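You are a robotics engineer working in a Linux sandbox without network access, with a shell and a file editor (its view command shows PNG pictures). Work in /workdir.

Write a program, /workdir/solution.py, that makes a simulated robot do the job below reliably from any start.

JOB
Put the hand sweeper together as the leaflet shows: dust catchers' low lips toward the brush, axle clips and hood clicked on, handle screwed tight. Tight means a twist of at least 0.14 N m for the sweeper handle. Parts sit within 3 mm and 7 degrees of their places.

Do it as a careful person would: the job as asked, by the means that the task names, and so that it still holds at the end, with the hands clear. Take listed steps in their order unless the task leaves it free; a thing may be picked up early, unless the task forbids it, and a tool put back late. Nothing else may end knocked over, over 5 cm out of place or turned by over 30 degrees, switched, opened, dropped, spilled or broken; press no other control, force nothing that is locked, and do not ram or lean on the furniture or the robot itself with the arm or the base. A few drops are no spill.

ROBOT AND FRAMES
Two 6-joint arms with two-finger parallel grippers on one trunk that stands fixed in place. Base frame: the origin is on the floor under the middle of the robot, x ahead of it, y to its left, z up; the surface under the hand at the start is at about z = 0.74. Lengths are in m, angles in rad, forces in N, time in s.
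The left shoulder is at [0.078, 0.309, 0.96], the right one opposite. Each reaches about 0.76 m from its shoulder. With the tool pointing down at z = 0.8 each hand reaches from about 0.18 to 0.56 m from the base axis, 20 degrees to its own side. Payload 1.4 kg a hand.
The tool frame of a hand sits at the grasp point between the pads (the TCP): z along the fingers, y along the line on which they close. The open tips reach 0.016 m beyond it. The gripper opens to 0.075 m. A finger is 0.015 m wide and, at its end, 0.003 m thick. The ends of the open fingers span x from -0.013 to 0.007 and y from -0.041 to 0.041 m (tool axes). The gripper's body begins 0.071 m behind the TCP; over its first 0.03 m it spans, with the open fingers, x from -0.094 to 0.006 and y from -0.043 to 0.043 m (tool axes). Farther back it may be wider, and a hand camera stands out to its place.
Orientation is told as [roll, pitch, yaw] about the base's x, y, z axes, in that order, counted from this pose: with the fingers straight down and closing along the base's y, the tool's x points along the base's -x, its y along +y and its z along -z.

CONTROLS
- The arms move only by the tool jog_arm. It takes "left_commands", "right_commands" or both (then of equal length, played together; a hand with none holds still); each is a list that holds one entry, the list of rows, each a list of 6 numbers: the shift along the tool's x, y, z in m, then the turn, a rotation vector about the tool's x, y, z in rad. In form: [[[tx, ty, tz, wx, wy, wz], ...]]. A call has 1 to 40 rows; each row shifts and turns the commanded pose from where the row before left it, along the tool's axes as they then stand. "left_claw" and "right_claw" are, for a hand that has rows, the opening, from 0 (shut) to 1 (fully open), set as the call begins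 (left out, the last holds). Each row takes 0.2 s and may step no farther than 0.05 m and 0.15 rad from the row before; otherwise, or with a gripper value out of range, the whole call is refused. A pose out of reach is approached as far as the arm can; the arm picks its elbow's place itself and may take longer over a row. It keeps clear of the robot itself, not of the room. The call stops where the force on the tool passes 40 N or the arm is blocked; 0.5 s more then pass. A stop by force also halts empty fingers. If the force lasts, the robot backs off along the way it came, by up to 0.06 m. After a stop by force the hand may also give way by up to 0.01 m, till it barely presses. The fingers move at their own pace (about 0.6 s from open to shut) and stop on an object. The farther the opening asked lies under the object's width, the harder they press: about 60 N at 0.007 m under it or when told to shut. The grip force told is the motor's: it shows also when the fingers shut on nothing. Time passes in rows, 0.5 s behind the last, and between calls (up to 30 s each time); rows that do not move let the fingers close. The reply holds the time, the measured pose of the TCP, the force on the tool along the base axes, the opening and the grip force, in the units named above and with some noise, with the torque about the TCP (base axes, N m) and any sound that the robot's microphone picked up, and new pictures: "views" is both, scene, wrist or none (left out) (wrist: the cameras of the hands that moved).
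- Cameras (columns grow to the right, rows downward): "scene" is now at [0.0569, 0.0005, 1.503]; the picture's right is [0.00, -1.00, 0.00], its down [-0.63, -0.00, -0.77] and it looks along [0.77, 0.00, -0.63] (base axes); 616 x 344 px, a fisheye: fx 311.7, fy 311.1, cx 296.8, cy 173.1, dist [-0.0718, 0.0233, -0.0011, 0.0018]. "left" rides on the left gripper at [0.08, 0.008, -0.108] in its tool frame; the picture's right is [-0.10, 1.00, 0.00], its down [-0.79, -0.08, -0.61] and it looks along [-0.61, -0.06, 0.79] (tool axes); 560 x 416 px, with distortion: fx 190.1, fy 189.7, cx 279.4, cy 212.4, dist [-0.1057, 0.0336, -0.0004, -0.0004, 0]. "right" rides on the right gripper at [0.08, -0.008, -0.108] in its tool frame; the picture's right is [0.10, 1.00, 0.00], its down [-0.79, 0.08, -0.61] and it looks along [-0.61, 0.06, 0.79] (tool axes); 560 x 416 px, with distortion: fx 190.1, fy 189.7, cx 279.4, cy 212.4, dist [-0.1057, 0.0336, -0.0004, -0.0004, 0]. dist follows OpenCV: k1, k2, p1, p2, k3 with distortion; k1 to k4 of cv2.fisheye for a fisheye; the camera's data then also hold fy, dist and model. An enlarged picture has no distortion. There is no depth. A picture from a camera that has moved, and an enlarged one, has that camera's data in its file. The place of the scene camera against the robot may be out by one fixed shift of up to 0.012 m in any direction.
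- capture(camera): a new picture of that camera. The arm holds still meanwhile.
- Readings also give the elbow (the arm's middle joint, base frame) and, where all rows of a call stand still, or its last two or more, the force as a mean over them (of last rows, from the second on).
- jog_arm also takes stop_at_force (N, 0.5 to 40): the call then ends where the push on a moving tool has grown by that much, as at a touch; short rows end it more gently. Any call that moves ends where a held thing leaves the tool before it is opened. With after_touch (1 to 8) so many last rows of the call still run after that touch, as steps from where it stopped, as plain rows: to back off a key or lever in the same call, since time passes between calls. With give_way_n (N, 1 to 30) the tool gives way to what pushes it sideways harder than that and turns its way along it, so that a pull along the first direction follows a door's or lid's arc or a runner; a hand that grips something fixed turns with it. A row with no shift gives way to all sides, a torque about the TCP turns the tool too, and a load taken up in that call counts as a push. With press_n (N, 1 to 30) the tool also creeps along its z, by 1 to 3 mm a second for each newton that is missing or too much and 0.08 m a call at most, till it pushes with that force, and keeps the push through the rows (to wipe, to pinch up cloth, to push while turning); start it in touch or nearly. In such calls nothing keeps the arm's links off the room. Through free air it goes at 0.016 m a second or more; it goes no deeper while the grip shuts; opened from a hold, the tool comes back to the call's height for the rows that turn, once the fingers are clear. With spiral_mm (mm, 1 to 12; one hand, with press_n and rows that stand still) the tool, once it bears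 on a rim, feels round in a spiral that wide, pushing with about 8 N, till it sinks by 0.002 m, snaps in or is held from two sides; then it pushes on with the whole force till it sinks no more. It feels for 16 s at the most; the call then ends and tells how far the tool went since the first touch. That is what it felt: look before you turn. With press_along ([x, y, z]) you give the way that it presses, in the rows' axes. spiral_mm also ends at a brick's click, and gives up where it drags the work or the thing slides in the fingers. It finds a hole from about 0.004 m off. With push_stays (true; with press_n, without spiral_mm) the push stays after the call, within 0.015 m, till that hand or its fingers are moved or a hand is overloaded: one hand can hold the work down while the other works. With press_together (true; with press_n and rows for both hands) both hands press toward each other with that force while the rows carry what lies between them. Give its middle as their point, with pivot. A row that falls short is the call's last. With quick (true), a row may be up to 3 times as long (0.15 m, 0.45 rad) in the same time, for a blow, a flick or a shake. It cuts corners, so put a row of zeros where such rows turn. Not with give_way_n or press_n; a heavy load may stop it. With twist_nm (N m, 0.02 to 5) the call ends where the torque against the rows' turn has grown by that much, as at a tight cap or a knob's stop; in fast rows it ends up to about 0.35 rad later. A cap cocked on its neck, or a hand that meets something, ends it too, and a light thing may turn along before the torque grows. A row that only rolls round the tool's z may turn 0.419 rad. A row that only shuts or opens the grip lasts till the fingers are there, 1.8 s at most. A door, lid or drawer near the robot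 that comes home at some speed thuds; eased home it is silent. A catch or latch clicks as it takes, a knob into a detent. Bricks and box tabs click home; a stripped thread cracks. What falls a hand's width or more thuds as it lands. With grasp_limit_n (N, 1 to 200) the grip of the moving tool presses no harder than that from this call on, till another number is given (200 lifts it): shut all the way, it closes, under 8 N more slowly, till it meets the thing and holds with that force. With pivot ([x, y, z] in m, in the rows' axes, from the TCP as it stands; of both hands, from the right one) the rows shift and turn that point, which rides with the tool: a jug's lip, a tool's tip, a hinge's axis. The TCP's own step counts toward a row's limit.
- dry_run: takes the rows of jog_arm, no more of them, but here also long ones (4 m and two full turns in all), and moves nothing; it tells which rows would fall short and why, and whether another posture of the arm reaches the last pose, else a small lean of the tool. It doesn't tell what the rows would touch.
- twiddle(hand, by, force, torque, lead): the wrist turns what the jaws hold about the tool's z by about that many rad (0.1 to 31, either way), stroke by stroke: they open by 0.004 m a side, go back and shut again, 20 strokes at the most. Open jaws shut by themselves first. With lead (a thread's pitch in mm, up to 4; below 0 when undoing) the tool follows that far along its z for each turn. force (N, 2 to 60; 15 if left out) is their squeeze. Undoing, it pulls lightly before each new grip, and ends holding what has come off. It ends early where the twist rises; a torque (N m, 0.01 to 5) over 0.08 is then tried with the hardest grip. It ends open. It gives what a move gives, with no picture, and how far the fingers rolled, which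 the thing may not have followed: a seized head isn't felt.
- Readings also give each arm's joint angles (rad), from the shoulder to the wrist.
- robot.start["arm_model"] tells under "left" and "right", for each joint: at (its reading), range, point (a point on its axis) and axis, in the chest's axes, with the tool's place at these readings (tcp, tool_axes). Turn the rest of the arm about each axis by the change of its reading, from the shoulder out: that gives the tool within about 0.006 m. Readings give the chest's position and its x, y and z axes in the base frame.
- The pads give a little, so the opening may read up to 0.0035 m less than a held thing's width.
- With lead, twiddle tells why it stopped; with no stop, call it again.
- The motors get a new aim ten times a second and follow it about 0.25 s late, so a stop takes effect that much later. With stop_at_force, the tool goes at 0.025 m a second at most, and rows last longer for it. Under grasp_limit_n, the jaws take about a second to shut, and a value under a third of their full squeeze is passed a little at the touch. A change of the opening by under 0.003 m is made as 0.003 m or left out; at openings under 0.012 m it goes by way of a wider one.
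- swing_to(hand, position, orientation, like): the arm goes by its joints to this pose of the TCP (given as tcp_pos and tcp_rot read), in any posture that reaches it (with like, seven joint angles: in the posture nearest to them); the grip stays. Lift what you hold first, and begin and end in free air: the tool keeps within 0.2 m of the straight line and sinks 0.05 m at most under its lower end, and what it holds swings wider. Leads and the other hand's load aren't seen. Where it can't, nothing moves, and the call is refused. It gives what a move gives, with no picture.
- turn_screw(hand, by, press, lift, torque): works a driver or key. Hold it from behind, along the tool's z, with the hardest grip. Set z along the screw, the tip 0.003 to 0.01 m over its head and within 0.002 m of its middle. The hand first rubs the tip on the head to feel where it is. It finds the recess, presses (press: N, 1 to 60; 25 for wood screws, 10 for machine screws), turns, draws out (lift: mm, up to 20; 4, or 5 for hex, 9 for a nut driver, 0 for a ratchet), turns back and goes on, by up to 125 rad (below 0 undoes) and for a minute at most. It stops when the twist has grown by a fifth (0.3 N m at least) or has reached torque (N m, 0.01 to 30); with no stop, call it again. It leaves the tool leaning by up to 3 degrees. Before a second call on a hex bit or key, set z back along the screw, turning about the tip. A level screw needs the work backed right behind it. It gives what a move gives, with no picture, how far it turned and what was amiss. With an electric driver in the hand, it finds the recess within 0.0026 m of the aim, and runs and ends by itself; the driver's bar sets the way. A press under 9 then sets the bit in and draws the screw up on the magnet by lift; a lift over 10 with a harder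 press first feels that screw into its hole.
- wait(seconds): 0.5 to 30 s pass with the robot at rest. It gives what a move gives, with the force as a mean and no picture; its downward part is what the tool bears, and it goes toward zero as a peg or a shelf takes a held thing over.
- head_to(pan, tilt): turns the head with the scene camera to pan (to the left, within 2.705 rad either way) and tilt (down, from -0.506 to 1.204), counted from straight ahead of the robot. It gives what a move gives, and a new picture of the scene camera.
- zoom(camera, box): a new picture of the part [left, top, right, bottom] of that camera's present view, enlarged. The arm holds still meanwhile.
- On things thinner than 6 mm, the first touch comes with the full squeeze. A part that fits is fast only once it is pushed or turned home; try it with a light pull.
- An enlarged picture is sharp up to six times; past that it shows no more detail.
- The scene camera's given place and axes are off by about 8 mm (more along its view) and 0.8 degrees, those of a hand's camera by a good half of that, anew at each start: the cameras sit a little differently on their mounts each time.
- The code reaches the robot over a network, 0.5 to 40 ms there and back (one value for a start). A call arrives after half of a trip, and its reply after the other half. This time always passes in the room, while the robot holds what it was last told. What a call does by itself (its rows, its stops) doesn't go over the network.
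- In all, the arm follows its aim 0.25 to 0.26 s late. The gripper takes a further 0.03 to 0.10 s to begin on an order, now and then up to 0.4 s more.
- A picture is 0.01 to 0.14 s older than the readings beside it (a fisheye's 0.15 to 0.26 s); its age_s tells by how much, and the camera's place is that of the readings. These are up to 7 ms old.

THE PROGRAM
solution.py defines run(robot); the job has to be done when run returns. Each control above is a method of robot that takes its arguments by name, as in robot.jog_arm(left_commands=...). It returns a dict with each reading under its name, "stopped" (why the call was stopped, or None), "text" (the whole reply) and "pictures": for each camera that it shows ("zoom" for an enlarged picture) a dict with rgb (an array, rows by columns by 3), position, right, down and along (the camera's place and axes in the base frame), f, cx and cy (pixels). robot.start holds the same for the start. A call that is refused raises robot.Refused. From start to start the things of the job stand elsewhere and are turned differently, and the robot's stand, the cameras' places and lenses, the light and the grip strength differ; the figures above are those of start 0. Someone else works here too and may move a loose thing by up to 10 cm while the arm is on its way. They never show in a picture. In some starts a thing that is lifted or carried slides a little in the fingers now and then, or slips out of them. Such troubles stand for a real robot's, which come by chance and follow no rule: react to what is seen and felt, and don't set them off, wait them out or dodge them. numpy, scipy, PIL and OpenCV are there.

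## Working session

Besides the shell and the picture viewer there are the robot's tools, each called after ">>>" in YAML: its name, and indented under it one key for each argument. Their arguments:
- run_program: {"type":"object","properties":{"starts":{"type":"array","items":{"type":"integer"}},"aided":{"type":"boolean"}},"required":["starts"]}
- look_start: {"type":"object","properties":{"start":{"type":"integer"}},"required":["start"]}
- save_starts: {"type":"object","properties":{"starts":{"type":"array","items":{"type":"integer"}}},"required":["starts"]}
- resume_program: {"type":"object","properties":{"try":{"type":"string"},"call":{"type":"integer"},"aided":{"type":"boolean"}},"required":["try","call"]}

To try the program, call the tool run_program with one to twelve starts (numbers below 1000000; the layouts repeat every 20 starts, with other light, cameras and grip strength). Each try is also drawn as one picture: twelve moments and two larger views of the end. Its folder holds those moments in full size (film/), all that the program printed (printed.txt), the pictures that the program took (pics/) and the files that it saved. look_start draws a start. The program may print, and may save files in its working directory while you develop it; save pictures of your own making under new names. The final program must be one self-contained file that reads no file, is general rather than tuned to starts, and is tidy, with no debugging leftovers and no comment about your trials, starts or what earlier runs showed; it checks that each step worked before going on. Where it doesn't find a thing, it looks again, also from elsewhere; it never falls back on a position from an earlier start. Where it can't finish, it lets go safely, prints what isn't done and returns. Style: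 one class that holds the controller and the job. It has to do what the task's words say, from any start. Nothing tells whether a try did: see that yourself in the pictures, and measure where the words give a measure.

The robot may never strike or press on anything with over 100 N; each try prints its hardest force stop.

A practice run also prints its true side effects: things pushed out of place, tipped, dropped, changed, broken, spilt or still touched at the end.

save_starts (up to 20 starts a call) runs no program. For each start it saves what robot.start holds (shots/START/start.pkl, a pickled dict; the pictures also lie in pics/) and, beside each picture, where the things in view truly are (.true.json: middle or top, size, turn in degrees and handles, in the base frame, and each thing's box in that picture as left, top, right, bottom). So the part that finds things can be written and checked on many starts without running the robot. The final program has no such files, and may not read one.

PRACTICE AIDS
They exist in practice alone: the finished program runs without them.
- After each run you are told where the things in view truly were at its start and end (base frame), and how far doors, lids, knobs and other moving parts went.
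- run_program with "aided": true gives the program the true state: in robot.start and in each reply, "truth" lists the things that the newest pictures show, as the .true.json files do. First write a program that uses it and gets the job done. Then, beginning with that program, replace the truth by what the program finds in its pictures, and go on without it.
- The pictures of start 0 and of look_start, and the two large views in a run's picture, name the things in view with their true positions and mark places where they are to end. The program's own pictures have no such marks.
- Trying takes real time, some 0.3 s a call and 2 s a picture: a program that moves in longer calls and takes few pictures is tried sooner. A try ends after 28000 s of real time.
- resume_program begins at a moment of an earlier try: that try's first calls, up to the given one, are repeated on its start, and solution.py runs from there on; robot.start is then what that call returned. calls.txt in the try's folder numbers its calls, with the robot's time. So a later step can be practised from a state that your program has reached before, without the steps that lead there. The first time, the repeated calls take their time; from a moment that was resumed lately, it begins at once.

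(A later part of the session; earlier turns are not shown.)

```bash
cd /workdir && cat src/b_model.py
```

```text
def clearance(bodies, points, radii, far=12.0):
    """The least room between balls and (shape, pose) bodies, told up to far."""
    least = far
    for form, place in bodies:
        local, reach = carry(inverse(place), points), far + radii[:, None]
        near = np.flatnonzero(((local > form.low.min(0) - reach) & (local < form.high.max(0) + reach)).all(1))
        local = local[near]
        outside = np.maximum(form.low - local[:, None], local[:, None] - form.high).clip(0)
        apart = np.linalg.norm(outside, axis=2)
        point, solid = np.nonzero(apart < reach[near])
        if len(point):
            planes = form.planes[solid]
            depth = (np.einsum('pkc,pc->pk', planes[:, :, :3], local[point]) - planes[:, :, 3]).max(1)
            room = np.where(depth > 0, np.maximum(depth, apart[point, solid]), depth)
            least = min(least, float((room - radii[near[point]]).min()))
    return least


# ---------------------------------------------------------------- the kit (mm)
# The board's axes are the working frame: x away from the robot, y to its left, z up from its top.

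SIDES = (1, -1)
ORIGIN = (0, 0, 0)
BOARD_HALF = np.array([160, 410])
TABLE_TOP = -9
NEST = (40, 0, 0)
AXLE_HEIGHT = 20.5
WHEEL_STANDS = [(-110.5, y, AXLE_HEIGHT) for y in (90, 30, -30, -90)]
ROLLER_STAND = (-120.5, -265.3, 20.2)
COMB_STANDS = [(-55.1, -265.4, 2), (-15.1, -265.4, 2)]
HANDLE_STAND = (125, -365, 4)
SEARCHED = (200, 500)


def board_shape():
    solids = [box((-160, 160), (-410, 410), (TABLE_TOP, 0), WOOD),
              box((-159, 159), (-409, 409), (-40, -0.5), WOOD, drawn=False),
              box((-260, 420), (-600, 700), (-40, TABLE_TOP), TABLE, drawn=False),
              box((-68, -2.2), around(-265.4, 85.2), (0, 9.7), WOOD),
              box(around(HANDLE_STAND[0], 20.1), around(HANDLE_STAND[1], 20.1), (0, 15.7), WOOD)]
    cradles = [(stand, 7.5, 13.6) for stand in WHEEL_STANDS] + [(ROLLER_STAND, 76, 82.2)]
    for s in SIDES:
        for t in SIDES:
            solids += [box((NEST[0] + t * 76.9, NEST[0] + t * 86.3), (s * 85.3, s * 106.7), (0, 9.7), WOOD),
                       box((NEST[0] + t * 51.4, NEST[0] + t * 72.8), (s * 110.7, s * 120.2), (0, 9.7), WOOD),
                       box(around(60 + t * 25, 11.7), (-245 + s * 45.4, -245 + s * 66), (0, 7.3), WOOD)]
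        for (x, y, _), inner, outer in cradles:
            ys = (y + s * inner, y + s * outer)
            solids.append(box(around(x, 9.7), ys, (0, 17.5), WOOD))
            solids += [box((x + t * 4.5, x + t * 9.7), ys, (17.5, 22.6), WOOD) for t in SIDES]
    return shape(solids)


def frame_shape():
    solids = []
    for s in SIDES:
        solids += [box((s * 72.1, s * 76), (-110, 110), (0, 28), GREY),
                   box((s * 30, s * 72.1), (-76, 76), (0, 4), GREY),
                   box((-72.1, 72.1), (s * 107, s * 110), (0, 28), GREY)]
        for ys, notches in (((s * 76, s * 86.1), (-36, 0, 36)), ((s * 102, s * 107), (-36, 36))):
            solids.append(box((-72.1, 72.1), ys, (0, 17.7), GREY))
            starts = [(-72.1, -72.1)] + [(x + 3.4, x + 5) for x in notches]
            ends = [(x - 3.4, x - 5) for x in notches] + [(72.1, 72.1)]
            for (a, a_top), (b, b_top) in zip(starts, ends):
                solids.append(prism([(a, 17.7), (b, 17.7), (b, 26), (b_top, 28), (a_top, 28), (a, 26)], ys, GREY))
        for t in SIDES:
            peg, ys = (t * 58, s * 81, 0), (s * 71, s * 76)
            solids += [rod(2, peg, (28, 31.8), 2.4, GREY, 12), rod(2, peg, (31.8, 34.6), (2.4, 1.2), GREY, 12),
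                       box(around(t * 25, 4.55), ys, (0, 16), GREY)]
            cheek = ((4.55, 16), (1.8, 16), (1.8, 26), (2.9, 28), (4.55, 28))
            solids += [prism([(t * 25 + u * x, z) for x, z in cheek], ys, GREY) for u in SIDES]
    return shape(solids)


def wheel_shape():
    return shape([rod(1, ORIGIN, (-4, 4), 20, BLACK), rod(1, ORIGIN, (-6.6, 6.6), 14.6, WHITE),
                  rod(1, ORIGIN, (-12.3, 12.3), 3, STEEL, 12)]
                 + [rod(1, ORIGIN, (s * 4, s * 6), (20, 18), BLACK) for s in SIDES])


def roller_shape():
    return shape([rod(1, ORIGIN, (-50, 50), 18.5, BLACK, rims=(False, False)),
                  rod(1, ORIGIN, (-68, 68), 8.1, YELLOW), rod(1, ORIGIN, (-74.9, 74.9), 7.3, BLACK),
                  rod(1, ORIGIN, (-83.6, 83.6), 3, STEEL, 12)]
                 + [rod(1, ORIGIN, (s * 68, s * 69.7), (8.1, 7.35), YELLOW) for s in SIDES]
                 + [rod(1, ORIGIN, (s * 83.6, s * 84.8), (3, 2), STEEL, 12) for s in SIDES])


def clip_shape():
    return shape([box((-68.1, 68.1), (-4.9, 4.9), (0, 5.8), YELLOW),
                  box((-15.8, 15.8), (-2.7, 2.7), (5.8, 24.6), YELLOW)]
                 + [box(around(x, 2.3), (-4, 4), (-3, 0), YELLOW) for x in (-36, 0, 36)]
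                 + [rod(2, (s * 58, 0, 0), (-0.02, 5.82), 2.8, BLACK, 12) for s in SIDES])


def comb_shape():
    return shape([box((-1.45, 1.45), (-75.5, 75.5), (8, 17.9), BLUE),
                  box((-1.45, 1.45), (-15.8, 15.8), (17.9, 35.9), BLUE),
                  box((-1, 1), (-70, 70), (0, 8), UNKNOWN, drawn=False)]
                 + [box((-1.45, 1.45), (s * 70, s * 75.4), (0, 8), BLUE) for s in SIDES])


def catcher_shape():
    """Its low lip is at +x."""
    return shape([box((-20.35, 20.35), (-74.9, 74.9), (0, 2), WHITE),
                  box((-20.35, -18), (-74.9, 74.9), (2, 22), WHITE),
                  box((18, 20.35), (-74.9, 74.9), (2, 6.7), WHITE),
                  box((-17.4, 12), (-2.3, 2.3), (2, 45.9), WHITE)]
                 + [box((-18, 18), (s * 72.6, s * 74.9), (2, 22), WHITE) for s in SIDES])


def hood_shape():
    rings = [[(x, y, z), (-x, y, z), (-x, -y, z), (x, -y, z)] for x, y, z in ((79.4, 113.9, 0.5), (78.4, 112.3, 36.8))]
    return shape([loft(*rings, RED), rod(2, ORIGIN, (36.8, 56.5), 13.8, BLACK, rims=(True, False)),
                  rod(2, ORIGIN, (56.5, 56.6), 13.8, STEEL), rod(2, ORIGIN, (56.6, 56.65), 7.2, BLACK)])


def handle_shape():
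    """From the tip of its thread upward."""
    profile = [((0, 2), (3.3, 4.8), BLACK, (True, False)), ((2, 12), 4.8, BLACK, (False, False)),
               ((12, 23), 11, STEEL, (True, False)), ((23, 27.5), (11, 8), STEEL, (False, False)),
               ((27.5, 53), 8, STEEL, (False, False)), ((53, 56), (12.2, 13.2), BLACK, (True, False)),
               ((56, 128), 13.2, BLACK, (False, False)), ((128, 133), (13.2, 9.6), BLACK, (False, True))]
    return shape([rod(2, ORIGIN, ends, radii, paint, rims=rims) for ends, radii, paint, rims in profile])


# ---------------------------------------------------------------- hands and arms

DOWN = np.diag([-1.0, 1.0, -1.0])
PAD = np.array([-2.0, 0.0, 10.0])
FINGER_FRONT = 6.5
FINGER_CUTS = np.array([(16, -6.8, 2.45), (-11.5, -26.5, 7.35), (-38, -43, 18.4), (-60, -93, 27.4)])  # z, back, thick
FRICTION = np.array([7.5, 11.0, 8.5, 6.5, 5.5, 5.0]) / 1000
BACKLASH = 0.004
STIFFNESS = np.array([80.0, 80.0, 80.0, 10.0, 10.0, 10.0])
SIDEWAYS = np.array([True, False, False, False, True, True])
JOINT_LOW = np.array([-2.5, -1.5, 0.2, -1.27, -1.5, -2.04])
JOINT_HIGH = np.array([2.5, 2.0, 2.75, 1.76, 1.5, 2.04])


@functools.lru_cache(maxsize=64)
def hand_shape(opening):
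    solids = [box((-94, 10), (-46, 46), (-101, -62), UNKNOWN, drawn=False),
              rod(2, (-44.5, 0, 0), (-270, -101), 42, UNKNOWN, 12, drawn=False),
              box((-15, 85), (-14, 14), (-142, -116), UNKNOWN, drawn=False),
              box((72, 110), (-24, 24), (-138, -109), UNKNOWN, drawn=False)]
    for s in SIDES:
        inner = s * (opening / 2 + 0.23)
        rings = [[(FINGER_FRONT, inner, z), (FINGER_FRONT, inner + s * thick, z),
                  (back, inner + s * thick, z), (back, inner, z)] for z, back, thick in FINGER_CUTS]
        solids += [loft(a, b, BLACK) for a, b in zip(rings, rings[1:])]
        solids.append(box((-94, 10), (inner - s * 3, inner + s * 28), (-72, -52), UNKNOWN, drawn=False))
    return shape(solids)


@functools.lru_cache(maxsize=None)
def hand_balls(opening):
    """Centres and radii of balls that cover the hand, in the tool's axes."""
    balls = [(88, s * 5, -119, 24) for s in SIDES] + [(x, 0, -128, 11) for x in range(0, 80, 15)]
    balls += [(-44.5, 0, z, 44) for z in range(-125, -280, -30)]
    balls += [(x, y, z, 11) for x in np.linspace(-87, 0, 7) for y in np.linspace(-38, 38, 6) for z in (-72, -95)]
    for z in (16, 14, 11, 8, 4, 0, -5, -11, -18, -25, -32, -39, -46, -53, -60, -68):
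        back, thick = (np.interp(-z, -FINGER_CUTS[:, 0], FINGER_CUTS[:, k]) for k in (1, 2))
        balls += [(x, s * (opening / 2 + out), z, max(-z - 5, 0) / 15) for s in SIDES for out in (0, thick)
                  for x in np.linspace(back, FINGER_FRONT, 4 + int(-back / 12))]
    balls = np.array(balls, float)
    return balls[:, :3], balls[:, 3]


TIPS = hand_balls(0)[0][:, 2] > 5
JAW_PLAY = 13


def first_joint(side):
    return np.array([60.0, 300.0 if side == 'left' else -300.0, 960.0])


def joints_of(side, tool):
    """The six joint angles for a tool pose in the base frame, and how far the arm stretches for it."""
    x, y, z = tool[:3, :3].T
    wrist = tool[:3, 3] - 166.1 * z - 44.5 * x - first_joint(side)
    swing = math.atan2(wrist[1], wrist[0])
    out = np.array([math.cos(swing), math.sin(swing), 0])
    pitch = math.atan2(z @ out, z[2]) % math.tau
    far, high = wrist @ out - 20 - 74 * math.sin(pitch), wrist[2] - 74 * math.cos(pitch)
    stretch = math.hypot(far, high)
    elbow = math.acos(max(-1, min(0.975, (stretch ** 2 - 264 ** 2 - 252.2 ** 2) / (2 * 264 * 252.2))))
    shoulder = math.atan2(far, high) - math.atan2(252.2 * math.sin(elbow), 264 + 252.2 * math.cos(elbow))
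    hinge = Z * math.sin(pitch) - out * math.cos(pitch)
    aside = math.asin(max(-1, min(1, z[1] * out[0] - z[0] * out[1])))
    return np.array([swing, shoulder, elbow, pitch - shoulder - elbow, aside,
                     math.atan2(-y @ hinge, -x @ hinge)]), stretch


def tool_of(side, joints):
    a = np.degrees(joints)
    links = ((first_joint(side), Z), (20 * X, Y), (264 * Z, Y), (252.2 * Z, Y), (74 * Z, -X), (166.1 * Z, -Z))
    turns = turn([axis * angle for (_, axis), angle in zip(links, a)])
    tool = np.eye(4)
    for (offset, _), axes in zip(links, turns):
        tool = tool @ pose(offset, axes)
    return tool @ pose(44.5 * X)


def give(side, joints, point, push):
    """How far the aim must lie beyond the springy joints for a point of the tool to push upward (N)."""
    tool = tool_of(side, joints) @ pose(point)
    rates = np.array([gap(tool, tool_of(side, joints + nudge) @ pose(point)) for nudge in np.eye(6) * 1e-5]) * 1e5
    return push * rates[:, 2] / 1000 / STIFFNESS


# ---------------------------------------------------------------- kinds of parts

PITCHES = (-20, -10, 0, 10, 20, 30, 40, 48)
HALF_TURN = pose(axes=turn(180 * Z))


def grasps(deepest, closing, approach, width, final=False, cost=0.0, pitches=PITCHES, liked=15):
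    """Ways to hold a part, each a tool pose in its axes, with the fingertips reaching as far as deepest."""
    found = []
    for y in (closing, -closing):
        for pitch in pitches:
            axes = np.array([np.cross(y, approach), y, approach]).T @ turn(-pitch * Y)
            beyond = max((np.array([x, 0, FINGER_CUTS[0, 0]]) - PAD) @ axes.T @ approach
                         for x in (FINGER_FRONT, FINGER_CUTS[0, 1]))
            found.append(SimpleNamespace(tool=pose(deepest - axes @ PAD - beyond * approach, axes), width=width,
                                         way=approach, final=final, cost=cost + ((pitch - liked) / 25) ** 2))
    return found


def kind(name, form, paints, lies, holds, goals, period=180, spin=None, lean=(3, 3), entry=10, drop=0,
         clicks=False, leaning=(), flat=(), weight=0.0):
    """A kind of part.

    lies are its resting poses on a flat top, period the yaw after which it looks the same, and spin the axis
    that it is round about. goals are its places in the frame. It first meets the frame at entry above them,
    and is let go at drop above them.
    """
    flat, leaning = list(flat or lies[:1]), list(leaning)
    twins = [pose(axes=turn(yaw * Z) @ turn(roll * Y)) for yaw in range(0, 360, 15 if spin == 2 else period)
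             for roll in ((0, -15, 15, -30, 30) if spin == 1 else (0,))]
    return SimpleNamespace(**locals())


def lying(height, axis=Z, angle=0):
    return pose((0, 0, height), turn(axis * angle))


WHEEL = kind('wheel', wheel_shape(), [BLACK], [lying(20), lying(11.5, X, 70)],
             grasps((0, 0, 5), Y, -Z, 13.2, final=True, pitches=(0, 10, 20, 30)),
             [pose((x, y, AXLE_HEIGHT)) for y in (94, -94) for x in (36, -36)],
             spin=1, entry=28, drop=3.5)
ROLLER = kind('brush roller', roller_shape(), [BLACK], [lying(18.5)],
              grasps((0, 0, -8), X, -Z, 37, final=True, liked=10),
              [pose((0, 0, AXLE_HEIGHT))], spin=1, entry=15, weight=0.3)
ON_ITS_SIDE = [lying(5.2, X, 96.5), lying(5.2, X, -96.5)]
CLIP = kind('axle clip', clip_shape(), [YELLOW], ON_ITS_SIDE + [lying(7.3)],
            grasps((0, 0, 9), Y, -Z, 5.4, final=True)
            + [hold for s in SIDES for x in (-58, -48, 48, 58) for hold in grasps((x, s * 3.4, 2.9), Z, s * Y, 5.8)]
            + [hold for deepest, roll in (((0, 0, 10), 0), ((0, 2.2, 12), 50), ((0, -2.2, 12), -50),
                                          ((0, 2.2, 15), 90), ((0, -2.2, 15), -90))
               for hold in grasps(deepest, X, turn(roll * X) @ -Z, 31.6, cost=2, pitches=PITCHES + (44, 52, 56))],
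            [pose((0, y, 28)) for y in (81, -81)], lean=(14, 3), entry=10, clicks=True,
            leaning=[lying(5, X, roll) for roll in (62, -62)], flat=ON_ITS_SIDE + [lying(3)])
CATCHER = kind('dust catcher', catcher_shape(), [WHITE], [lying(0)],
               grasps((-2.7, 0, 29), Y, -Z, 4.6, final=True)
               + grasps((-2.7, 0, 29), X, -Z, 29.4, final=True, cost=3),
               [pose((51, 0, 4), turn(180 * Z)), pose((-51, 0, 4))], period=360, lean=(3, 12), entry=31)
COMB = kind('brush comb', comb_shape(), [BLUE], [shifted(lying(1.5, Y, 90), -18 * X), lying(0)],
            grasps((0, 0, 21), Y, -Z, 31.6, final=True) + grasps((0, 0, 21), X, -Z, 2.9, final=True, cost=3),
            [pose((x, 0, 16)) for x in (25, -25)], entry=18)
HOOD = kind('hood', hood_shape(), [RED], [lying(0)],
            [hold for yaw in range(0, 180, 30) for hold in
             grasps((0, 0, 39), turn(yaw * Z) @ Y, -Z, 28, final=True, cost=min(yaw, 180 - yaw) / 30)],
            [pose((0, 0, 22))], entry=10, clicks=True, weight=2.1)
HANDLE = kind('handle', handle_shape(), [BLACK], [lying(11, X, 86)],
              [SimpleNamespace(tool=pose(72 * Z, axes) @ pose((5, 0, -2)), width=26.8, way=axes[:, 2], final=True,
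                               cost=((tilt - 55) / 20) ** 2)
               for tilt in (45, 55, 65) for axes in [turn(-tilt * Y) @ DOWN]],
              [pose((0, 0, 65.8))], period=360, spin=2, entry=13, drop=7.3, weight=1.0)
LEAFLET = (WHEEL, ROLLER, CLIP, CATCHER, COMB, HOOD, HANDLE)


def upright(sort, place, up=Z):
    """The same pose of a round part, rolled so that its z is as near to up as can be."""
    if sort.spin != 1 or abs(place[:3, 1] @ up) > 0.99:
        return place
    y = place[:3, 1]
    x = unit(np.cross(y, up))
    return pose(place[:3, 3], np.array([x, y, np.cross(x, y)]).T)
```

```bash
cd /workdir && cat dev/harness.py && cat dev/off.py dev/sub.py dev/lg.sh dev/sum.sh dev/go.sh mk.sh dev/t1.py dev/t2.py dev/tr2.py
```

```text
# ================= development harness
import os, pickle, sys, time
np.set_printoptions(precision=2, suppress=True, linewidth=200)
KINDS = {k.name: k for k in (WHEEL, ROLLER, CLIP, CATCHER, COMB, HOOD, HANDLE)}


def draw(view, bodies, others=(), sc=1, spacing=4, im=None, col=(0, 255, 0)):
    if im is None:
        im = (255 * (view.rgb / 255) ** .7).astype(np.uint8)
        im = np.ascontiguousarray(cv2.resize(im, None, fx=sc, fy=sc, interpolation=cv2.INTER_CUBIC)[:, :, ::-1])
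    if bodies:
        s = edge_samples(view, bodies, list(others), spacing, most=6000)
        for u in s.pixels: cv2.circle(im, tuple(((u + .5) * sc * 16 - 8).astype(int)), 8, col, -1, cv2.LINE_8, 4)
    return im


class Counted:
    KNOWN = None
    def __init__(s, robot, n=0):
        s._r, s.n, s.start, s.Refused, s.t, s.trace = robot, n, robot.start, robot.Refused, 0, []
        s.truth = robot.start.get('truth')
    def __getattr__(s, name):
        def call(**kw):
            s.n += 1
            r = getattr(s._r, name)(**kw)
            s.t = r.get('time_s', s.t)
            s.truth = r.get('truth') or s.truth
            s.last = r
            odd = {k: v for k, v in r.items() if v and k not in ('text', 'pictures', 'truth', 'time_s') and not k.startswith(('left_', 'right_', 'chest', 'head')) and 'joints allow' not in k and not k.startswith(('stops so', 'stopped in'))}
            extra = [l for l in r.get('text', '').split('\n') if l.strip() and not l.startswith(('left', 'right', 'chest', 'head', 'time_s', 'heard'))]
            extra = [l for l in extra if not l.startswith(('mean', 'stopped', 'stops so'))]
            if extra and name not in ('zoom', 'capture', 'head_to'): print(f'      #{s.n} {name} TEXT', extra, file=LOG)
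            if odd: print(f'      #{s.n} {name}', odd, file=LOG)
            return r
        return call


class Saver(pickle.Pickler):
    def persistent_id(s, o):
        for k in KINDS.values():
            if o is k: return ('kind', k.name)
            if o is k.form: return ('form', k.name)
            if type(o) is SimpleNamespace and hasattr(o, 'way') and any(h is o for h in k.holds):
                for i, h in enumerate(k.holds):
                    if h is o: return ('hold', k.name, i)
            if type(o) is np.ndarray and o.shape == (4, 4):
                for i, g in enumerate(k.goals):
                    if g is o: return ('goal', k.name, i)


class Loader(pickle.Unpickler):
    def persistent_load(s, p):
        k = KINDS[p[1]]
        return k if p[0] == 'kind' else k.form if p[0] == 'form' else k.holds[p[2]] if p[0] == 'hold' else k.goals[p[2]]


def eul(T): return np.r_[T[:3, 3], Rotation.from_matrix(T[:3, :3]).as_euler('xyz', degrees=True)]


class GiveUp(Exception): pass


class Dev(SweeperJob):
    pending = None
    def __init__(s, robot, resume=None):
        os.makedirs('ov', exist_ok=True); os.makedirs('ck', exist_ok=True)
        if resume:
            s.__dict__.update(Loader(open(resume, 'rb')).load())
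            s.ground.form, s.frame.form = board_shape(), frame_shape()
            for a in s.arms: a.__dict__.setdefault('push', 0); a.__dict__.setdefault('unsure', False); a.__dict__.setdefault('unseen', 0); a.__dict__.setdefault('astray', False)
            for p in s.parts: p.failed = collections.Counter()
            s.robot = Counted(robot, int(os.path.basename(resume)[:-4]))
        else:
            super().__init__(Counted(robot))
            for a in s.arms: a.lens.rgb = None
    def say(s, *a): print(f'#{s.robot.n} t{s.robot.t:.0f}', *a, file=LOG, flush=True)
    def checkpoint(s, tag=''):
        s.flush()
        Saver(open(f'ck/{s.robot.n}.pkl', 'wb')).dump({k: v for k, v in s.__dict__.items() if k not in ('robot', 'pending')})
        s.say('== checkpoint', tag)
    def flush(s):
        if s.pending:
            n, v = s.pending; s.pending = None
            B = s.bodies(); H = s.hands()
            im = draw(v, B[:2], B[2:] + H, sc=1.3, spacing=7)
            im = draw(v, B[2:], B[:2] + H, sc=1.3, im=im, col=(255, 0, 255))
            im = draw(v, H, B, sc=1.3, im=im, col=(255, 255, 0), spacing=7)
            cv2.putText(im, str(n), (4, 18), 0, .6, (255, 255, 255), 2)
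            cv2.imwrite(f'ov/{n:04d}.jpg', im, [1, 88])
            pickle.dump(dict(view=SimpleNamespace(**{**vars(v), 'hidden_by': [], 'rgb': cv2.imencode('.jpg', v.rgb.astype(np.uint8), [1, 97])[1]}), hands=[(a.opening, s.where(a)) for a in s.arms], frame=s.frame.pose,
                             parts=[(p.kind.name, p.pose) for p in s.parts]), open(f'ov/{n:04d}.pkl', 'wb'))
    def picture(s, *a, **k):
        if sys._getframe(1).f_code.co_name == 'look' and len(a) == 1: return super().picture(*a, **k)
        s.flush(); v = super().picture(*a, **k); s.pending = (s.robot.n, v); return v
    def send(s, arm, aims, opening=None, **k):
        s.flush()
        try: super().send(arm, aims, opening, **k)
        finally:
            s.robot.trace.append((s.robot.n, arm.side, len(aims), arm.goal, arm.joints, arm.lead, arm.lags, joints_of(arm.side, arm.aim)[0], arm.force, arm.opening, s.robot.last.get(arm.side + '_wrist_torque')))
            if VERBOSE > 1: s.say('   send', arm.side, len(aims), 'op', round(arm.opening, 1), 'miss', gap(tool_of(arm.side, arm.goal), tool_of(arm.side, arm.joints)), 'F', arm.force)
    def find_mount(s, arm):
        f = super().find_mount(arm); s.pending = None
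        s.say('mount', arm.side, round(f.share, 2), f.count, screw_of(inverse(arm.told_mount) @ arm.mount))
    def look(s, arm, *a, **k):
        FITS.clear(); b = s.where(arm); v = super().look(arm, *a, **k)
        if VERBOSE: s.say(' look' if v.sure else ' look UNSURE', arm.side, FITS, 'at', s.where(arm)[:3, 3], 'surprise', gap(b, s.where(arm)))
        return v
    def refit(s, view, part, *a):
        FITS.clear(); b = part.pose; r = super().refit(view, part, *a)
        if VERBOSE: s.say('  refit', part.kind.name, FITS, eul(part.pose), 'by', gap(b, part.pose))
        return r
    def find_again(s, view, part):
        FITS.clear(); b = part.pose
        try: super().find_again(view, part)
        finally: s.say('  find', part.kind.name, FITS, None if part.pose is None else eul(part.pose))
    def refit_frame(s, view):
        super().refit_frame(view)
        if VERBOSE: s.say('  frame', eul(s.frame.pose))
    def refit_load(s, view, arm, *a):
        FITS.clear(); b = arm.load.pose; r = super().refit_load(view, arm, *a)
        if VERBOSE: s.say('  load', FITS, 'in frame', eul(inverse(s.frame.pose) @ arm.load.pose), 'by', gap(b, arm.load.pose), 'op', round(arm.opening, 1))
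        return r
    def pick(s, arm, part, hold):
        s.say('PICK', arm.side, part.kind.name, eul(part.pose), 'tool', eul(part.pose @ hold.tool @ pose(axes=DOWN))[3:])
        return super().pick(arm, part, hold)
    def pull(s, arm, part, hold):
        s.say('PULL', arm.side, part.kind.name, eul(part.pose), 'tool', eul(part.pose @ hold.tool @ pose(axes=DOWN))[3:], hold.stroke)
        return super().pull(arm, part, hold)
    def let_go(s, arm, *a):
        if arm.load: s.say(' LET GO at', eul(inverse(s.frame.pose) @ arm.load.pose), 'F', arm.force)
        super().let_go(arm, *a)
    def plan(s, part, goal):
        t = time.process_time(); r = super().plan(part, goal)
        s.say('plan', part.kind.name, r and (round(r.cost, 1), r.first.arm.side, r.then, eul(r.place)), 'cpu', round(time.process_time() - t, 1)); return r
    def recover(s):
        s.flush(); s.checkpoint('recover'); super().recover()
    def insist(s, step, *d):
        def logged(*d):
            try: return step(*d)
            except Setback as e:
                s.say('SETBACK', e); s.setbacks = getattr(s, 'setbacks', 0) + 1
                if s.setbacks > MAXSET: raise GiveUp()
                raise
        super().insist(logged, *d); s.checkpoint(d[0].name if d and hasattr(d[0], 'name') else '')
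    def spot_missing(s, views):
        lost = [p for p in s.parts if p.pose is None]; FITS.clear(); super().spot_missing(views)
        s.say('spotted', [(p.kind.name, None if p.pose is None else eul(p.pose)) for p in lost])
    def swing(s, arm, tool, yaws, pace):
        super().swing(arm, tool, yaws, pace); s.say(' swing', arm.side, yaws[0], yaws[-1], 'twist', arm.twist, 'F', arm.force, 'op', round(arm.opening, 1), s.robot.last[arm.side + '_finger_force'])
    def press(s, arm):
        global VERBOSE
        s.say(' PRESS from', eul(inverse(s.frame.pose) @ arm.load.pose)); n = len(s.robot.trace)
        try: return super().press(arm)
        finally: s.say(' pressed', [t[8].round().tolist() for t in s.robot.trace[n:]], eul(inverse(s.frame.pose) @ arm.load.pose))
    def sink(s, arm, place):
        r = super().sink(arm, place)
        if not r: s.say(' CAUGHT', arm.load.kind.name)
        return r
    def check_seat(s, view, part):
        FITS.clear()
        try: super().check_seat(view, part)
        finally: s.say('  seat', part.kind.name, FITS[:4])
    def jiggle(s, arm):
        b = eul(inverse(s.frame.pose) @ arm.load.pose); super().jiggle(arm)
        s.say(' JIGGLE', arm.load.kind.name, b, '->', eul(inverse(s.frame.pose) @ arm.load.pose), 'F', arm.force)
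    def grip(s, arm, part, hold, place):
        s.say(' GRIP miss', screw_of(inverse(place @ hold.tool) @ s.where(arm))); super().grip(arm, part, hold, place)
    def guarded(s, f):
        import traceback
        try: f()
        except GiveUp: print('gave up')
        except Exception: traceback.print_exc(file=LOG); print('CRASH', traceback.format_exc().split('\n')[-2][:150])
        s.finish()
    def finish(s):
        s.flush(); pickle.dump(s.robot.trace, open('trace.pkl', 'wb'))
        s.say('cpu', round(time.process_time()), 'offsets', [np.degrees(a.offsets) for a in s.arms], 'board', eul(s.board), 'lags', [(a.lags * 1e3).round().tolist() for a in s.arms])


FITS = []
LOG = open('log.txt', 'a')
VERBOSE = 1
MAXSET = 6
_wide = wide_fit
_fp = fit_part
def fit_part(view, kind, place, *a):
    f = _fp(view, kind, place, *a)
    if sys._getframe(1).f_code.co_name == 'hand_over': print('      handover fit', round(f.share, 2), f.count, screw_of(inverse(place) @ f.pose), file=LOG)
    return f
def wide_fit(*a, **k):
    f = _wide(*a, **k); FITS.append((round(float(f.share), 2), f.count)); return f
# offline access to the job: exec this, then j=job('runs/..../ck/N.pkl')
import glob,os,sys,json
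os.chdir('/tmp')
for f in sorted(glob.glob('/workdir/src/*.py'))+['/workdir/dev/harness.py']:exec(open(f).read())
os.chdir('/workdir');LOG=sys.stdout
def job(ck):
    os.chdir('/tmp');j=Dev(SimpleNamespace(start={},Refused=Exception),'/workdir/'+ck);os.chdir('/workdir');return j
def load_pic(f):
    from PIL import Image
    p=json.load(open(f[:-4]+'.json'));p['rgb']=np.array(Image.open(f).convert('RGB'));return p
def true_board(s):
    s%=20
    return np.array([422 if s in(3,10,12,13,15,17,19) else 522 if s in(2,18) else 472,98 if s in(7,10,11,13,15,16,19) else 148,749.])
def load_view(run,n):
    d=pickle.load(open(f'/workdir/runs/{run}/ov/{n:04d}.pkl','rb'))
    if 'view' in d:
        v=d['view'];v.rgb=cv2.imdecode(v.rgb,1).astype(np.float32)
    else:
        k=sorted(glob.glob(f'/workdir/runs/{run}/ov/*.pkl')).index(f'/workdir/runs/{run}/ov/{n:04d}.pkl')
        f=[f for f in sorted(glob.glob(f'/workdir/runs/{run}/pics/*.png')) if int(os.path.basename(f)[:3]) not in(0,3,8,10)][k]
        v=view_of(load_pic(f));v.pose=d['pose']
    v.hidden_by=[(hand_shape(round(o,1)),T) for o,T in d['hands']]
    v.bodies=[(board_shape(),pose()),(frame_shape(),d['frame'])]+[(KINDS[k].form,T) for k,T in d['parts'] if T is not None]
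    v.parts=d['parts'];v.tools=[T for o,T in d['hands']]
    return v
def matched(v,form,T,B,name,size=(600,600),pad=15):
    s=edge_samples(v,[(form,T)],B+v.hidden_by,4.0);o,st=edge_candidates(v,s,3)
    ok=((np.abs(o)<1.2)&(st>0.3)).any(1)
    px=pixels_of(v,carry(T,form.dots));lo=np.maximum(px.min(0)-pad,0).astype(int);hi=np.minimum(px.max(0)+pad,v.size).astype(int)
    sc=min(size[0]/(hi-lo)[0],size[1]/(hi-lo)[1])
    im=draw(v,[],sc=sc)
    for u,k,w in zip(s.pixels,ok,s.weight):cv2.circle(im,tuple(((u+.5)*sc*16-8).astype(int)),int(8+20*w),(0,200,0) if k else (0,0,255),-1,cv2.LINE_AA,4)
    cv2.imwrite(name,im[int(lo[1]*sc):int(hi[1]*sc),int(lo[0]*sc):int(hi[0]*sc)]);return name
def hcat(files,out='/tmp/m.jpg'):
    ims=[cv2.imread(f) for f in files];h=max(i.shape[0] for i in ims)
    cv2.imwrite(out,np.hstack([np.pad(i,((0,h-i.shape[0]),(0,4),(0,0))) for i in ims]))
def sub(f,a,b,n=1):
    f={'a':'src/a_geom.py','b':'src/b_model.py','c':'src/c_vision.py','d':'src/d_job.py','h':'dev/harness.py'}.get(f,f)
    f='/workdir/'+f;s=open(f).read();assert a in s,(f,a);assert n==0 or s.count(a)==1,('many',f,a);open(f,'w').write(s.replace(a,b))
def cut(f,a,b,new=''):
    f='/workdir/'+{'a':'src/a_geom.py','b':'src/b_model.py','c':'src/c_vision.py','d':'src/d_job.py','h':'dev/harness.py'}.get(f,f)
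    s=open(f).read();i=s.index(a);j=s.index(b,i) if b else len(s);open(f,'w').write(s[:i]+new+s[j:])
#!/bin/sh
# lg.sh RUN_start [from to] [width]
awk -v a=${2:-0} -v b=${3:-99999} '{n=$1; sub("#","",n); if(n+0>=a && n+0<=b) print}' /workdir/runs/$1/log.txt | sed 's/array//g; s/np.float64//g; s/  */ /g; s/\[ /[/g' | cut -c1-${4:-170}
#!/bin/sh
for d in /workdir/runs/$1*; do echo "== $(basename $d)"; grep "SETBACK\|CAUGHT\|JIGGLE\|'stopped'\|thud\|crack\|rror\|TEXT" $d/log.txt | sed 's/array//g; s/  */ /g; s/\[ /[/g' | cut -c1-${2:-130} | head -${3:-25}; grep -v '^ \|^$' $d/printed.txt | tail -1 | cut -c1-200; done
#!/bin/sh
# go.sh run ck : continue the job from a checkpoint
cd /workdir; cat > dev/t2.py <<F
def run(robot):
    j=Dev(robot,'/workdir/runs/$1/ck/$2.pkl');j.setbacks=0
    def f():
        ${3:-pass}
        j.assemble()
        for a in j.arms:j.park(a)
    j.guarded(f)
F
./mk.sh t2
#!/bin/sh
cd /workdir; cat src/*.py dev/harness.py dev/$1.py > solution.py; python3 -c "import ast;ast.parse(open('solution.py').read())"; python3 -m pyflakes solution.py 2>/dev/null | grep -i undefined
def run(robot):
    j=Dev(robot);j.guarded(j.run)
def run(robot):
    j=Dev(robot,'/workdir/runs/018_start0/ck/264.pkl')
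    try:
        for k in (WHEEL,ROLLER,CLIP,CATCHER,COMB,HOOD):
            for g in k.goals:
                if not any(p.goal is g for p in j.parts):j.fit_in(k,g);j.checkpoint(k.name)
    finally:j.finish()
exec(open('/workdir/dev/off.py').read())
tr=pickle.load(open(f'/workdir/runs/{sys.argv[1]}/trace.pkl','rb'))
for t in tr:
    if int(sys.argv[2])<=t[0]<=int(sys.argv[3]):
        G=tool_of(t[1],t[3]);g=gap(G,tool_of(t[1],t[4]))
        print(t[0],t[1][0],t[2],'goal',(G[:3,3]-[0,0,749]).round(1),'miss',g[:3].round(1),'lead',(t[5]*1e3).round(),'F',t[8].round())
```

```bash
cd /workdir && cat src/c_vision.py
```

```text
# ---------------------------------------------------------------- pictures

FACET = 4.5


def view_of(picture):
    """A picture with its lens and the camera's pose as the robot reports it."""
    axes = np.array([picture['right'], picture['down'], picture['along']], float).T
    told = pose(np.array(picture['position']) * 1000, Rotation.from_matrix(axes).as_matrix())
    rgb = np.asarray(picture['rgb'], np.float32)
    return SimpleNamespace(
        rgb=rgb, size=np.array(rgb.shape[1::-1]), told=told, pose=told,
        focal=np.array([picture['f'], picture.get('fy', picture['f'])]),
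        centre=np.array([picture['cx'], picture['cy']]),
        model=picture.get('model'), dist=picture.get('dist'), hidden_by=[])


def to_pixels(view, local):
    """Pixels of points given in the camera's axes."""
    flat = local[..., :2] / np.maximum(local[..., 2:], 1e-3)
    r2, k = (flat ** 2).sum(-1, keepdims=True), view.dist
    if view.model == 'fisheye':
        r = np.sqrt(r2) + 1e-9
        t = np.arctan(r)
        flat = flat * t / r * (1 + k[0] * t ** 2 + k[1] * t ** 4 + k[2] * t ** 6 + k[3] * t ** 8)
    elif view.model:
        mixed = 2 * flat[..., :1] * flat[..., 1:] * [k[2], k[3]] + (r2 + 2 * flat ** 2) * [k[3], k[2]]
        flat = flat * (1 + k[0] * r2 + k[1] * r2 ** 2 + k[4] * r2 ** 3) + mixed
    return flat * view.focal + view.centre


def pixels_of(view, points):
    return to_pixels(view, carry(inverse(view.pose), points))


def inside(view, pixels, margin=3):
    return ((pixels >= margin) & (pixels <= view.size - 1 - margin)).all(-1)


def colours_at(image, pixels):
    flat = pixels.reshape(-1, 2).astype(np.float32)
    count = len(flat)
    flat = np.resize(flat, (count // 1024 + 1, 1024, 2))
    found = cv2.remap(image, flat, None, cv2.INTER_LINEAR, borderMode=cv2.BORDER_REPLICATE)
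    return found.reshape(-1, image.shape[2])[:count].reshape(pixels.shape[:-1] + (image.shape[2],))


def colour_changes(paint, normal):
    """Two changes of colour to expect between pairs of surfaces, as shares of their brightness.

    The first holds in even light. The second tells vivid paints from others by hue, whatever the light,
    and lets steel gleam before whatever lies beyond the board.
    """
    plain = PAINTS[paint]
    shaded = plain * (0.58 + 0.42 * normal[..., 2:])
    even = by_hue = shaded[1] - shaded[0]
    for own, sign in ((0, -1), (1, 1)):
        other, vivid = unit(plain[1 - own]), np.isin(paint[own], VIVID)[:, None]
        hue = plain[own] - (plain[own] * other).sum(1, keepdims=True) * other
        by_hue = np.where(vivid, sign * 1.5 * hue, by_hue)
        even = np.where(vivid & (paint[0] == paint[1])[:, None], 0.6 * even, even)
    shiny = (paint == STEEL) & (paint[::-1] == TABLE)
    by_hue = np.where(shiny.any(0)[:, None], np.where(shiny[1], 1, -1)[:, None] * (1.3 * PAINTS[STEEL] - PAINTS[TABLE]), by_hue)
    return np.stack([even, by_hue], 1) / (np.linalg.norm(shaded.sum(0), axis=1) / 2 + 40)[:, None, None]


def edge_samples(view, bodies, others, spacing=5.0, most=1500):
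    """Points on the visible edges of bodies, with the change of colour expected across each."""
    eye, found = view.pose[:3, 3], []
    for form, place in bodies:
        a, b = carry(place, form.edges[:, 0]), carry(place, form.edges[:, 1])
        front = np.einsum('ekc,ec->ek', form.edges[:, 2:] @ place[:3, :3].T, eye - a) > 0
        wanted = np.where(form.smooth, front[:, 0] != front[:, 1], front.any(1))
        counts = np.linalg.norm(np.cross(unit(a - eye), unit(b - eye)), axis=1) * view.focal[0] / spacing
        counts = (counts + np.arange(len(a)) * 0.618 % 1).astype(int) * wanted
        edge = np.repeat(np.arange(len(a)), counts)
        share = (np.arange(len(edge)) - (np.cumsum(counts) - counts)[edge] + 0.5) / counts[edge]
        found.append(np.c_[a[edge] + share[:, None] * (b - a)[edge], unit(b - a)[edge],
                           np.where(form.smooth[edge], FACET, 0.5)])
    found = np.concatenate(found)
    local = carry(inverse(view.pose), found[:, :3])
    found = found[(local[:, 2] > 0.4 * np.linalg.norm(local, axis=1)) & inside(view, to_pixels(view, local))]
    if len(found) > 3 * most:
        found = found[np.linspace(0, len(found) - 1, 3 * most).astype(int)]
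    points, along = found[:, :3], found[:, 3:6]
    distance, sight = np.linalg.norm(points - eye, axis=1), unit(points - eye)
    aside = unit(np.cross(sight, along)) / view.focal[0]
    count = len(points)
    depth, normal, paint, _ = cast(list(bodies) + list(others), eye,
                                   unit(np.concatenate([sight + k * aside for k in (-0.1, 0.1, -1.5, 1.5)])))
    depth, paint, normal = depth.reshape(4, count), paint.reshape(4, count), normal.reshape(4, count, 3)
    change, beyond = colour_changes(paint[:2], normal[:2]), colour_changes(paint[2:], normal[2:])
    contrast = np.linalg.norm(change, axis=2).max(1)
    wide = (beyond * unit(change)).sum(2).max(1) > 0.6 * contrast
    good = ((np.abs(depth[:2].min(0) - distance) < found[:, 6] + distance / view.focal[0]) & (contrast > 0.12)
            & wide & (paint != UNKNOWN).all(0))
    pixels = pixels_of(view, points[good])
    tangent = unit(pixels_of(view, points[good] + 0.01 * along[good]) - pixels)
    across = tangent[:, ::-1] * [1, -1]
    across *= np.sign((across * (pixels_of(view, points[good] + aside[good]) - pixels)).sum(1))[:, None]
    return SimpleNamespace(points=points[good], pixels=pixels, across=across, change=unit(change[good]),
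                           weight=np.minimum(contrast[good] / 0.4, 1))


def edge_candidates(view, samples, reach, blur=0.8):
    """Offsets and strengths of the picture's edges along each sample's normal."""
    steps = np.arange(-reach - 1, reach + 1.01, 0.5)
    along = samples.across[:, ::-1] * [1, -1]
    line = samples.pixels[:, None] + steps[:, None] * samples.across[:, None]
    image = cv2.GaussianBlur(view.rgb, (0, 0), blur)
    colours = sum(colours_at(image, line + k * along[:, None]) for k in (-1.5, 0, 1.5)) / 3
    slope = np.einsum('nsc,nkc->nsk', colours[:, 2:] - colours[:, :-2], samples.change).max(2)
    left, mid, right = slope[:, :-2], slope[:, 1:-1], slope[:, 2:]
    relative = mid / (np.linalg.norm(colours[:, 2:-2], axis=2) + 40) * blur
    strength = np.where((mid > left) & (mid >= right) & (relative > 0.015),
                        relative / (np.abs(relative) + 0.06), 0)
    offset = steps[2:-2] + 0.25 * np.clip((left - right) / np.minimum(left - 2 * mid + right, -1e-6), -1, 1)
    best = np.argsort(-strength, axis=1)[:, :6]
    return np.take_along_axis(offset, best, 1), np.take_along_axis(strength, best, 1)


def pixel_motion(view, points, pivot):
    """How the pixels of points move with a small shift and turn along the axes of pivot."""
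    base, columns = pixels_of(view, points), []
    for k in range(6):
        nudge = pivot @ screw(np.eye(6)[k] * 0.01) @ inverse(pivot)
        columns.append((pixels_of(view, carry(nudge, points)) - base) / 0.01)
    return np.stack(columns, -1)


def moved(bodies, motion):
    return [(form, motion @ place) for form, place in bodies]


def rough_fit(view, bodies, others, pivot, spread, guesses=3):
    """Rigid motions of bodies, within spread, that lay their edges roughly on the picture's."""
    samples = edge_samples(view, bodies, others, 6.0)
    if len(samples.points) < 15:
        return [np.eye(4)]
    some = np.linspace(0, len(samples.points) - 1, min(len(samples.points), 350)).astype(int)
    motion = pixel_motion(view, samples.points[some], pivot) * spread
    flat = motion.reshape(-1, 6)
    sizes, ways = np.linalg.eigh(flat.T @ flat / len(some))
    sizes = np.sqrt(np.maximum(sizes, 1e-6))
    change = unit(samples.change[some].sum(1))
    wanted = (samples.across[some, :, None] * change[:, None]).reshape(-1, 6).astype(np.float32)
    chance = np.random.default_rng(0)
    found, width = np.zeros((1, 6)), np.ones(6)
    for blur, count, keep in ((5, 4000, 30), (3.5, 2000, 20), (2.2, 1500, 12), (1.4, 1200, 12)):
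        image = cv2.GaussianBlur(view.rgb, (0, 0), blur)
        scale = blur / 8 / (np.linalg.norm(image, axis=2, keepdims=True) + 40)
        slopes = np.dstack([cv2.Sobel(image, -1, 1, 0), cv2.Sobel(image, -1, 0, 1)]) * scale
        trials = np.r_[found, found[np.arange(count) % len(found)]
                       + (chance.normal(size=(count, 6)) * width) @ ways.T]
        at = np.rint(samples.pixels[some] + (trials @ flat.T).reshape(len(trials), -1, 2)).astype(int)
        at = np.clip(at, 0, view.size - 1)
        slope = np.einsum('knc,nc->kn', slopes[at[..., 1], at[..., 0]], wanted)
        score = (slope / (np.abs(slope) + 0.04)) @ samples.weight[some] / samples.weight[some].sum()
        order, found = np.argsort(0.002 * (trials ** 2).sum(1) - score), []
        for trial in trials[order[:400]]:
            if len(found) < keep and all(norm((trial - other) @ ways * sizes) > blur for other in found):
                found.append(trial)
        found, width = np.array(found), np.minimum(0.7, 0.5 * blur / sizes)
    return [pivot @ screw(trial * spread) @ inverse(pivot) for trial in found[:guesses]]


def match(candidates, expected, width):
    """The likeliest edge for each sample, as its offset and a weight."""
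    offset, strength = candidates
    worth = strength / (1 + ((offset - expected[:, None]) / width) ** 2) ** 2
    best = worth.argmax(1)[:, None]
    return np.take_along_axis(offset, best, 1)[:, 0], np.take_along_axis(worth, best, 1)[:, 0]


def fine_fit(views, bodies, others, pivot, spread, motion=np.eye(4), reaches=(6, 3), spacing=4.0):
    """The rigid motion of bodies that lays their edges on those of the pictures.

    spread is how far they may be from where they are given, along and about the axes of pivot.
    The result tells the motion, the share of the edges that were found, and the covariance that is left.
    """
    result = SimpleNamespace(motion=motion, share=0.0, count=0, doubt=np.diag(np.square(spread)))
    prior = np.diag(1 / np.square(spread))
    for reach in reaches:
        rows, weights, offsets, strengths = [], [], [], []
        for view in views:
            samples = edge_samples(view, moved(bodies, motion), others + view.hidden_by, spacing)
            if len(samples.points):
                rows.append(np.einsum('nck,nc->nk', pixel_motion(view, samples.points, motion @ pivot),
                                      samples.across))
                offset, strength = edge_candidates(view, samples, reach)
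                offsets.append(offset)
                strengths.append(strength)
                weights.append(samples.weight)
        if sum(map(len, rows)) < 8:
            return result
        rows, weights = np.concatenate(rows), np.concatenate(weights)
        candidates = np.concatenate(offsets), np.concatenate(strengths)
        so_far, step = screw_of(inverse(pivot) @ motion @ pivot), np.zeros(6)
        for width in np.geomspace(reach, 0.9, 9):
            offset, worth = match(candidates, rows @ step, width)
            weighted = rows.T * worth * weights / (1 + width)
            step = np.linalg.solve(weighted @ rows + prior, weighted @ offset - prior @ so_far)
        motion = screw(screw_of(motion @ pivot @ screw(step) @ inverse(pivot)))
        near = (np.abs(candidates[0] - (rows @ step)[:, None]) < 1.2) & (candidates[1] > 0.3)
        result = SimpleNamespace(motion=motion, share=near.any(1) @ weights / weights.sum(), count=len(rows),
                                 doubt=np.linalg.inv(weighted @ rows + prior))
    return result


def wide_fit(view, bodies, others, pivot, spread):
    """The best fit from several rough guesses."""
    guesses = [np.eye(4)] + rough_fit(view, bodies, others + view.hidden_by, pivot, spread)
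    best = max((fine_fit([view], bodies, others, pivot, spread, guess, (6,), 7.0) for guess in guesses),
               key=lambda fit: fit.share)
    return fine_fit([view], bodies, others, pivot, spread, best.motion, (5, 3))


def rays_of(view, pixels):
    """Directions, over the board, in which a camera sees these pixels."""
    flat = (pixels - view.centre) / view.focal
    for _ in range(12 if view.model else 0):
        flat = flat + (pixels - to_pixels(view, np.c_[flat, np.ones(len(flat))])) / view.focal
    return unit(np.c_[flat, np.ones(len(flat))]) @ view.pose[:3, :3].T


def tint(rgb):
    """Colour coordinates in which shade counts for little."""
    red, green, blue = np.moveaxis(np.log(np.asarray(rgb, float) + 8), -1, 0)
    return np.stack([1.5 * (red - green), blue - green, 0.3 * green], -1)


def paint_map(view, bodies, step):
    """For every step-th pixel: the paint seen there, and the place, paint and body that are expected."""
    grid = np.stack(np.meshgrid(*[np.arange(0, size, step) for size in view.size]), -1)
    rays = rays_of(view, grid.reshape(-1, 2))
    depth, normal, paint, owner = cast(bodies + view.hidden_by, view.pose[:3, 3], rays)
    colours = cv2.GaussianBlur(view.rgb, (0, 0), 0.8)[::step, ::step].reshape(-1, 3)
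    wood = (paint == WOOD) & (normal[:, 2] > 0.9)
    if wood.sum() > 200:
        colours = colours * PAINTS[WOOD] / np.median(colours[wood], axis=0)
    apart = np.linalg.norm(tint(colours)[:, None] - tint([rgb for _, rgb in PALETTE]), axis=2)
    size = grid.shape[:2]
    return SimpleNamespace(seen=np.array([paint for paint, _ in PALETTE])[apart.argmin(1)].reshape(size),
                           places=(view.pose[:3, 3] + depth[:, None] * rays).reshape(size + (3,)),
                           expected=paint.reshape(size), hidden=(owner >= len(bodies)).reshape(size))


def silhouette(view, form, place, step):
    """A body's outline, filled, at every step-th pixel, and where its upper left corner lies."""
    hulls = [cv2.convexHull((pixels_of(view, carry(place, corners)) / step).astype(np.float32))[:, 0]
             for corners in form.hulls]
    corner = np.floor(np.concatenate(hulls).min(0)) - 1
    image = np.zeros(np.clip(np.concatenate(hulls).max(0) - corner + 3, 1, 600).astype(int)[::-1], np.uint8)
    for hull in hulls:
        cv2.fillConvexPoly(image, np.rint((hull - corner) * 16).astype(np.int32), 1, shift=4)
    return image.astype(np.float32), corner


def sightings(view, kind, bodies, step=3):
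    """Poses, the likeliest first, in which a part of this kind would explain paint that bodies don't."""
    paints = paint_map(view, bodies, step)
    explained = cv2.dilate(np.isin(paints.expected, kind.paints).astype(np.uint8), np.ones((3, 3))) > 0
    open_ = ~explained & ~paints.hidden
    mask = np.isin(paints.seen, kind.paints) & open_ & (np.abs(paints.places[..., :2]) < SEARCHED).all(2)
    mask = cv2.morphologyEx(mask.astype(np.uint8), cv2.MORPH_OPEN, np.ones((2, 2)))
    votes = np.where(mask > 0, 1, np.where(open_, -0.7, 0)).astype(np.float32)
    count, blobs = cv2.connectedComponents(cv2.dilate(mask, np.ones((5, 5))))
    sizes = np.bincount(blobs[mask > 0], minlength=count)
    eye, found = view.pose[:3, 3], []
    for blob in np.argsort(-sizes)[:4]:
        if sizes[blob] < 12:
            break
        chosen = (blobs == blob) & (mask > 0)
        rows, columns = np.nonzero(chosen)
        middle = np.median(paints.places[chosen], axis=0)
        floor = max(middle[2], 0)
        for lie in kind.lies + kind.leaning:
            for yaw in range(0, kind.period, 6):
                place = shifted(turned(lie, Z * yaw), [*middle[:2], floor])
                image, corner = silhouette(view, kind.form, place, step)
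                high, wide = image.shape
                if image.sum() < 4:
                    continue
                window = np.pad(votes, ((high, high), (wide, wide)))[rows.min():rows.max() + 2 * high,
                                                                     columns.min():columns.max() + 2 * wide]
                _, score, _, at = cv2.minMaxLoc(cv2.matchTemplate(window, image, cv2.TM_CCORR))
                slide = (np.array(at) + [columns.min() - wide, rows.min() - high] - corner) * step
                ray = rays_of(view, pixels_of(view, place[None, :3, 3]) + slide)[0]
                place[:3, 3] = eye + ray * (place[2, 3] - eye[2]) / min(ray[2], -0.05)
                found.append((score / math.sqrt(image.sum()), score / image.sum(), place))
    return [place for _, cover, place in sorted(found, key=lambda item: -item[0]) if cover > 0.25]


def rested(view, form, place, bodies):
    """A pose slid along the line of sight till the body lies on the others."""
    up = view.pose[:3, 3] - place[:3, 3]
    up /= up[2]
    place = shifted(place, up * (TABLE_TOP - carry(place, form.dots)[:, 2].min()))
    for _ in range(45):
        if clearance(bodies, carry(place, form.dots), np.zeros(len(form.dots)), 1) > -2.5:
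            break
        place = shifted(place, 2 * up)
    return place


def weighed(fit, place, bonus=0.0):
    fit.pose, fit.worth = fit.motion @ place, (fit.share + bonus) * min(fit.count, 400) ** 0.2
    return fit


def fit_part(view, kind, place, bodies, shift, tilt):
    """A part's pose in a picture, from a guess that may be out by shift mm and, about its own axes, tilt degrees."""
    spread = np.r_[np.broadcast_to(shift, 3), np.broadcast_to(tilt, 3)].astype(float)
    if kind.spin is not None:
        spread[3 + kind.spin] = 0.01
    return weighed(wide_fit(view, [(kind.form, place)], bodies, place, spread), place)


def laid_flat(view, kind, place):
    """The pose, on the same line of sight, in which a part would lie flat on the board or the table."""
    place = upright(kind, place)
    lie = max(kind.lies, key=lambda lie: lie[2, :3] @ place[2, :3])
    (a, b), (c, d) = place[:2, :3] @ lie[:2, :3].T
    middle, eye = carry(place, kind.form.middle), view.pose[:3, 3]
    lie = turned(lie, Z * math.degrees(math.atan2(c - b, a + d)))
    height = carry(lie, kind.form.middle)[2] + TABLE_TOP * (np.abs(middle[:2]) > BOARD_HALF).any()
    return shifted(lie, eye + (middle - eye) * (height - eye[2]) / (middle[2] - eye[2]) - carry(lie, kind.form.middle))


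def fit_loose(view, kind, place, bodies, spread):
    """The best fit of a loose part: lying flat, which is likelier, or leaning on something."""
    fits, tried = [fit_part(view, kind, place, bodies, spread, (*kind.lean, spread))], []
    for flat in (laid_flat(view, kind, guess) for guess in (fits[0].pose, place)):
        if all(norm(gap(flat, other)) > 2 for other in tried):
            tried.append(flat)
            fit = wide_fit(view, [(kind.form, flat)], bodies, pose(flat[:3, 3]), [spread, spread, .4, .7, .7, spread])
            dots = carry(fit.motion @ flat, kind.form.dots)
            fits.append(weighed(fit, flat, 0.07 if clearance(bodies, dots, np.zeros(len(dots)), 1) > -2 else -0.1))
    return max(fits, key=lambda fit: fit.worth)


def spot(view, kind, bodies):
    """The best fit of a part of this kind that is in the picture and not among bodies, or None."""
    tried, fits = [], []
    for place in sightings(view, kind, bodies)[:60]:
        if len(tried) < 6 and all(norm(gap(place, b)[:3]) > 12 or norm(gap(place, b)[3:]) > 14 for b in tried):
            tried.append(place)
            fits.append(fit_loose(view, kind, rested(view, kind.form, place, bodies), bodies, 3.5))
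    for fit in sorted(fits, key=lambda fit: -fit.worth)[:2]:
        fits.append(fit_loose(view, kind, fit.pose, bodies, 3))
    return max(fits, key=lambda fit: fit.worth, default=None)
```

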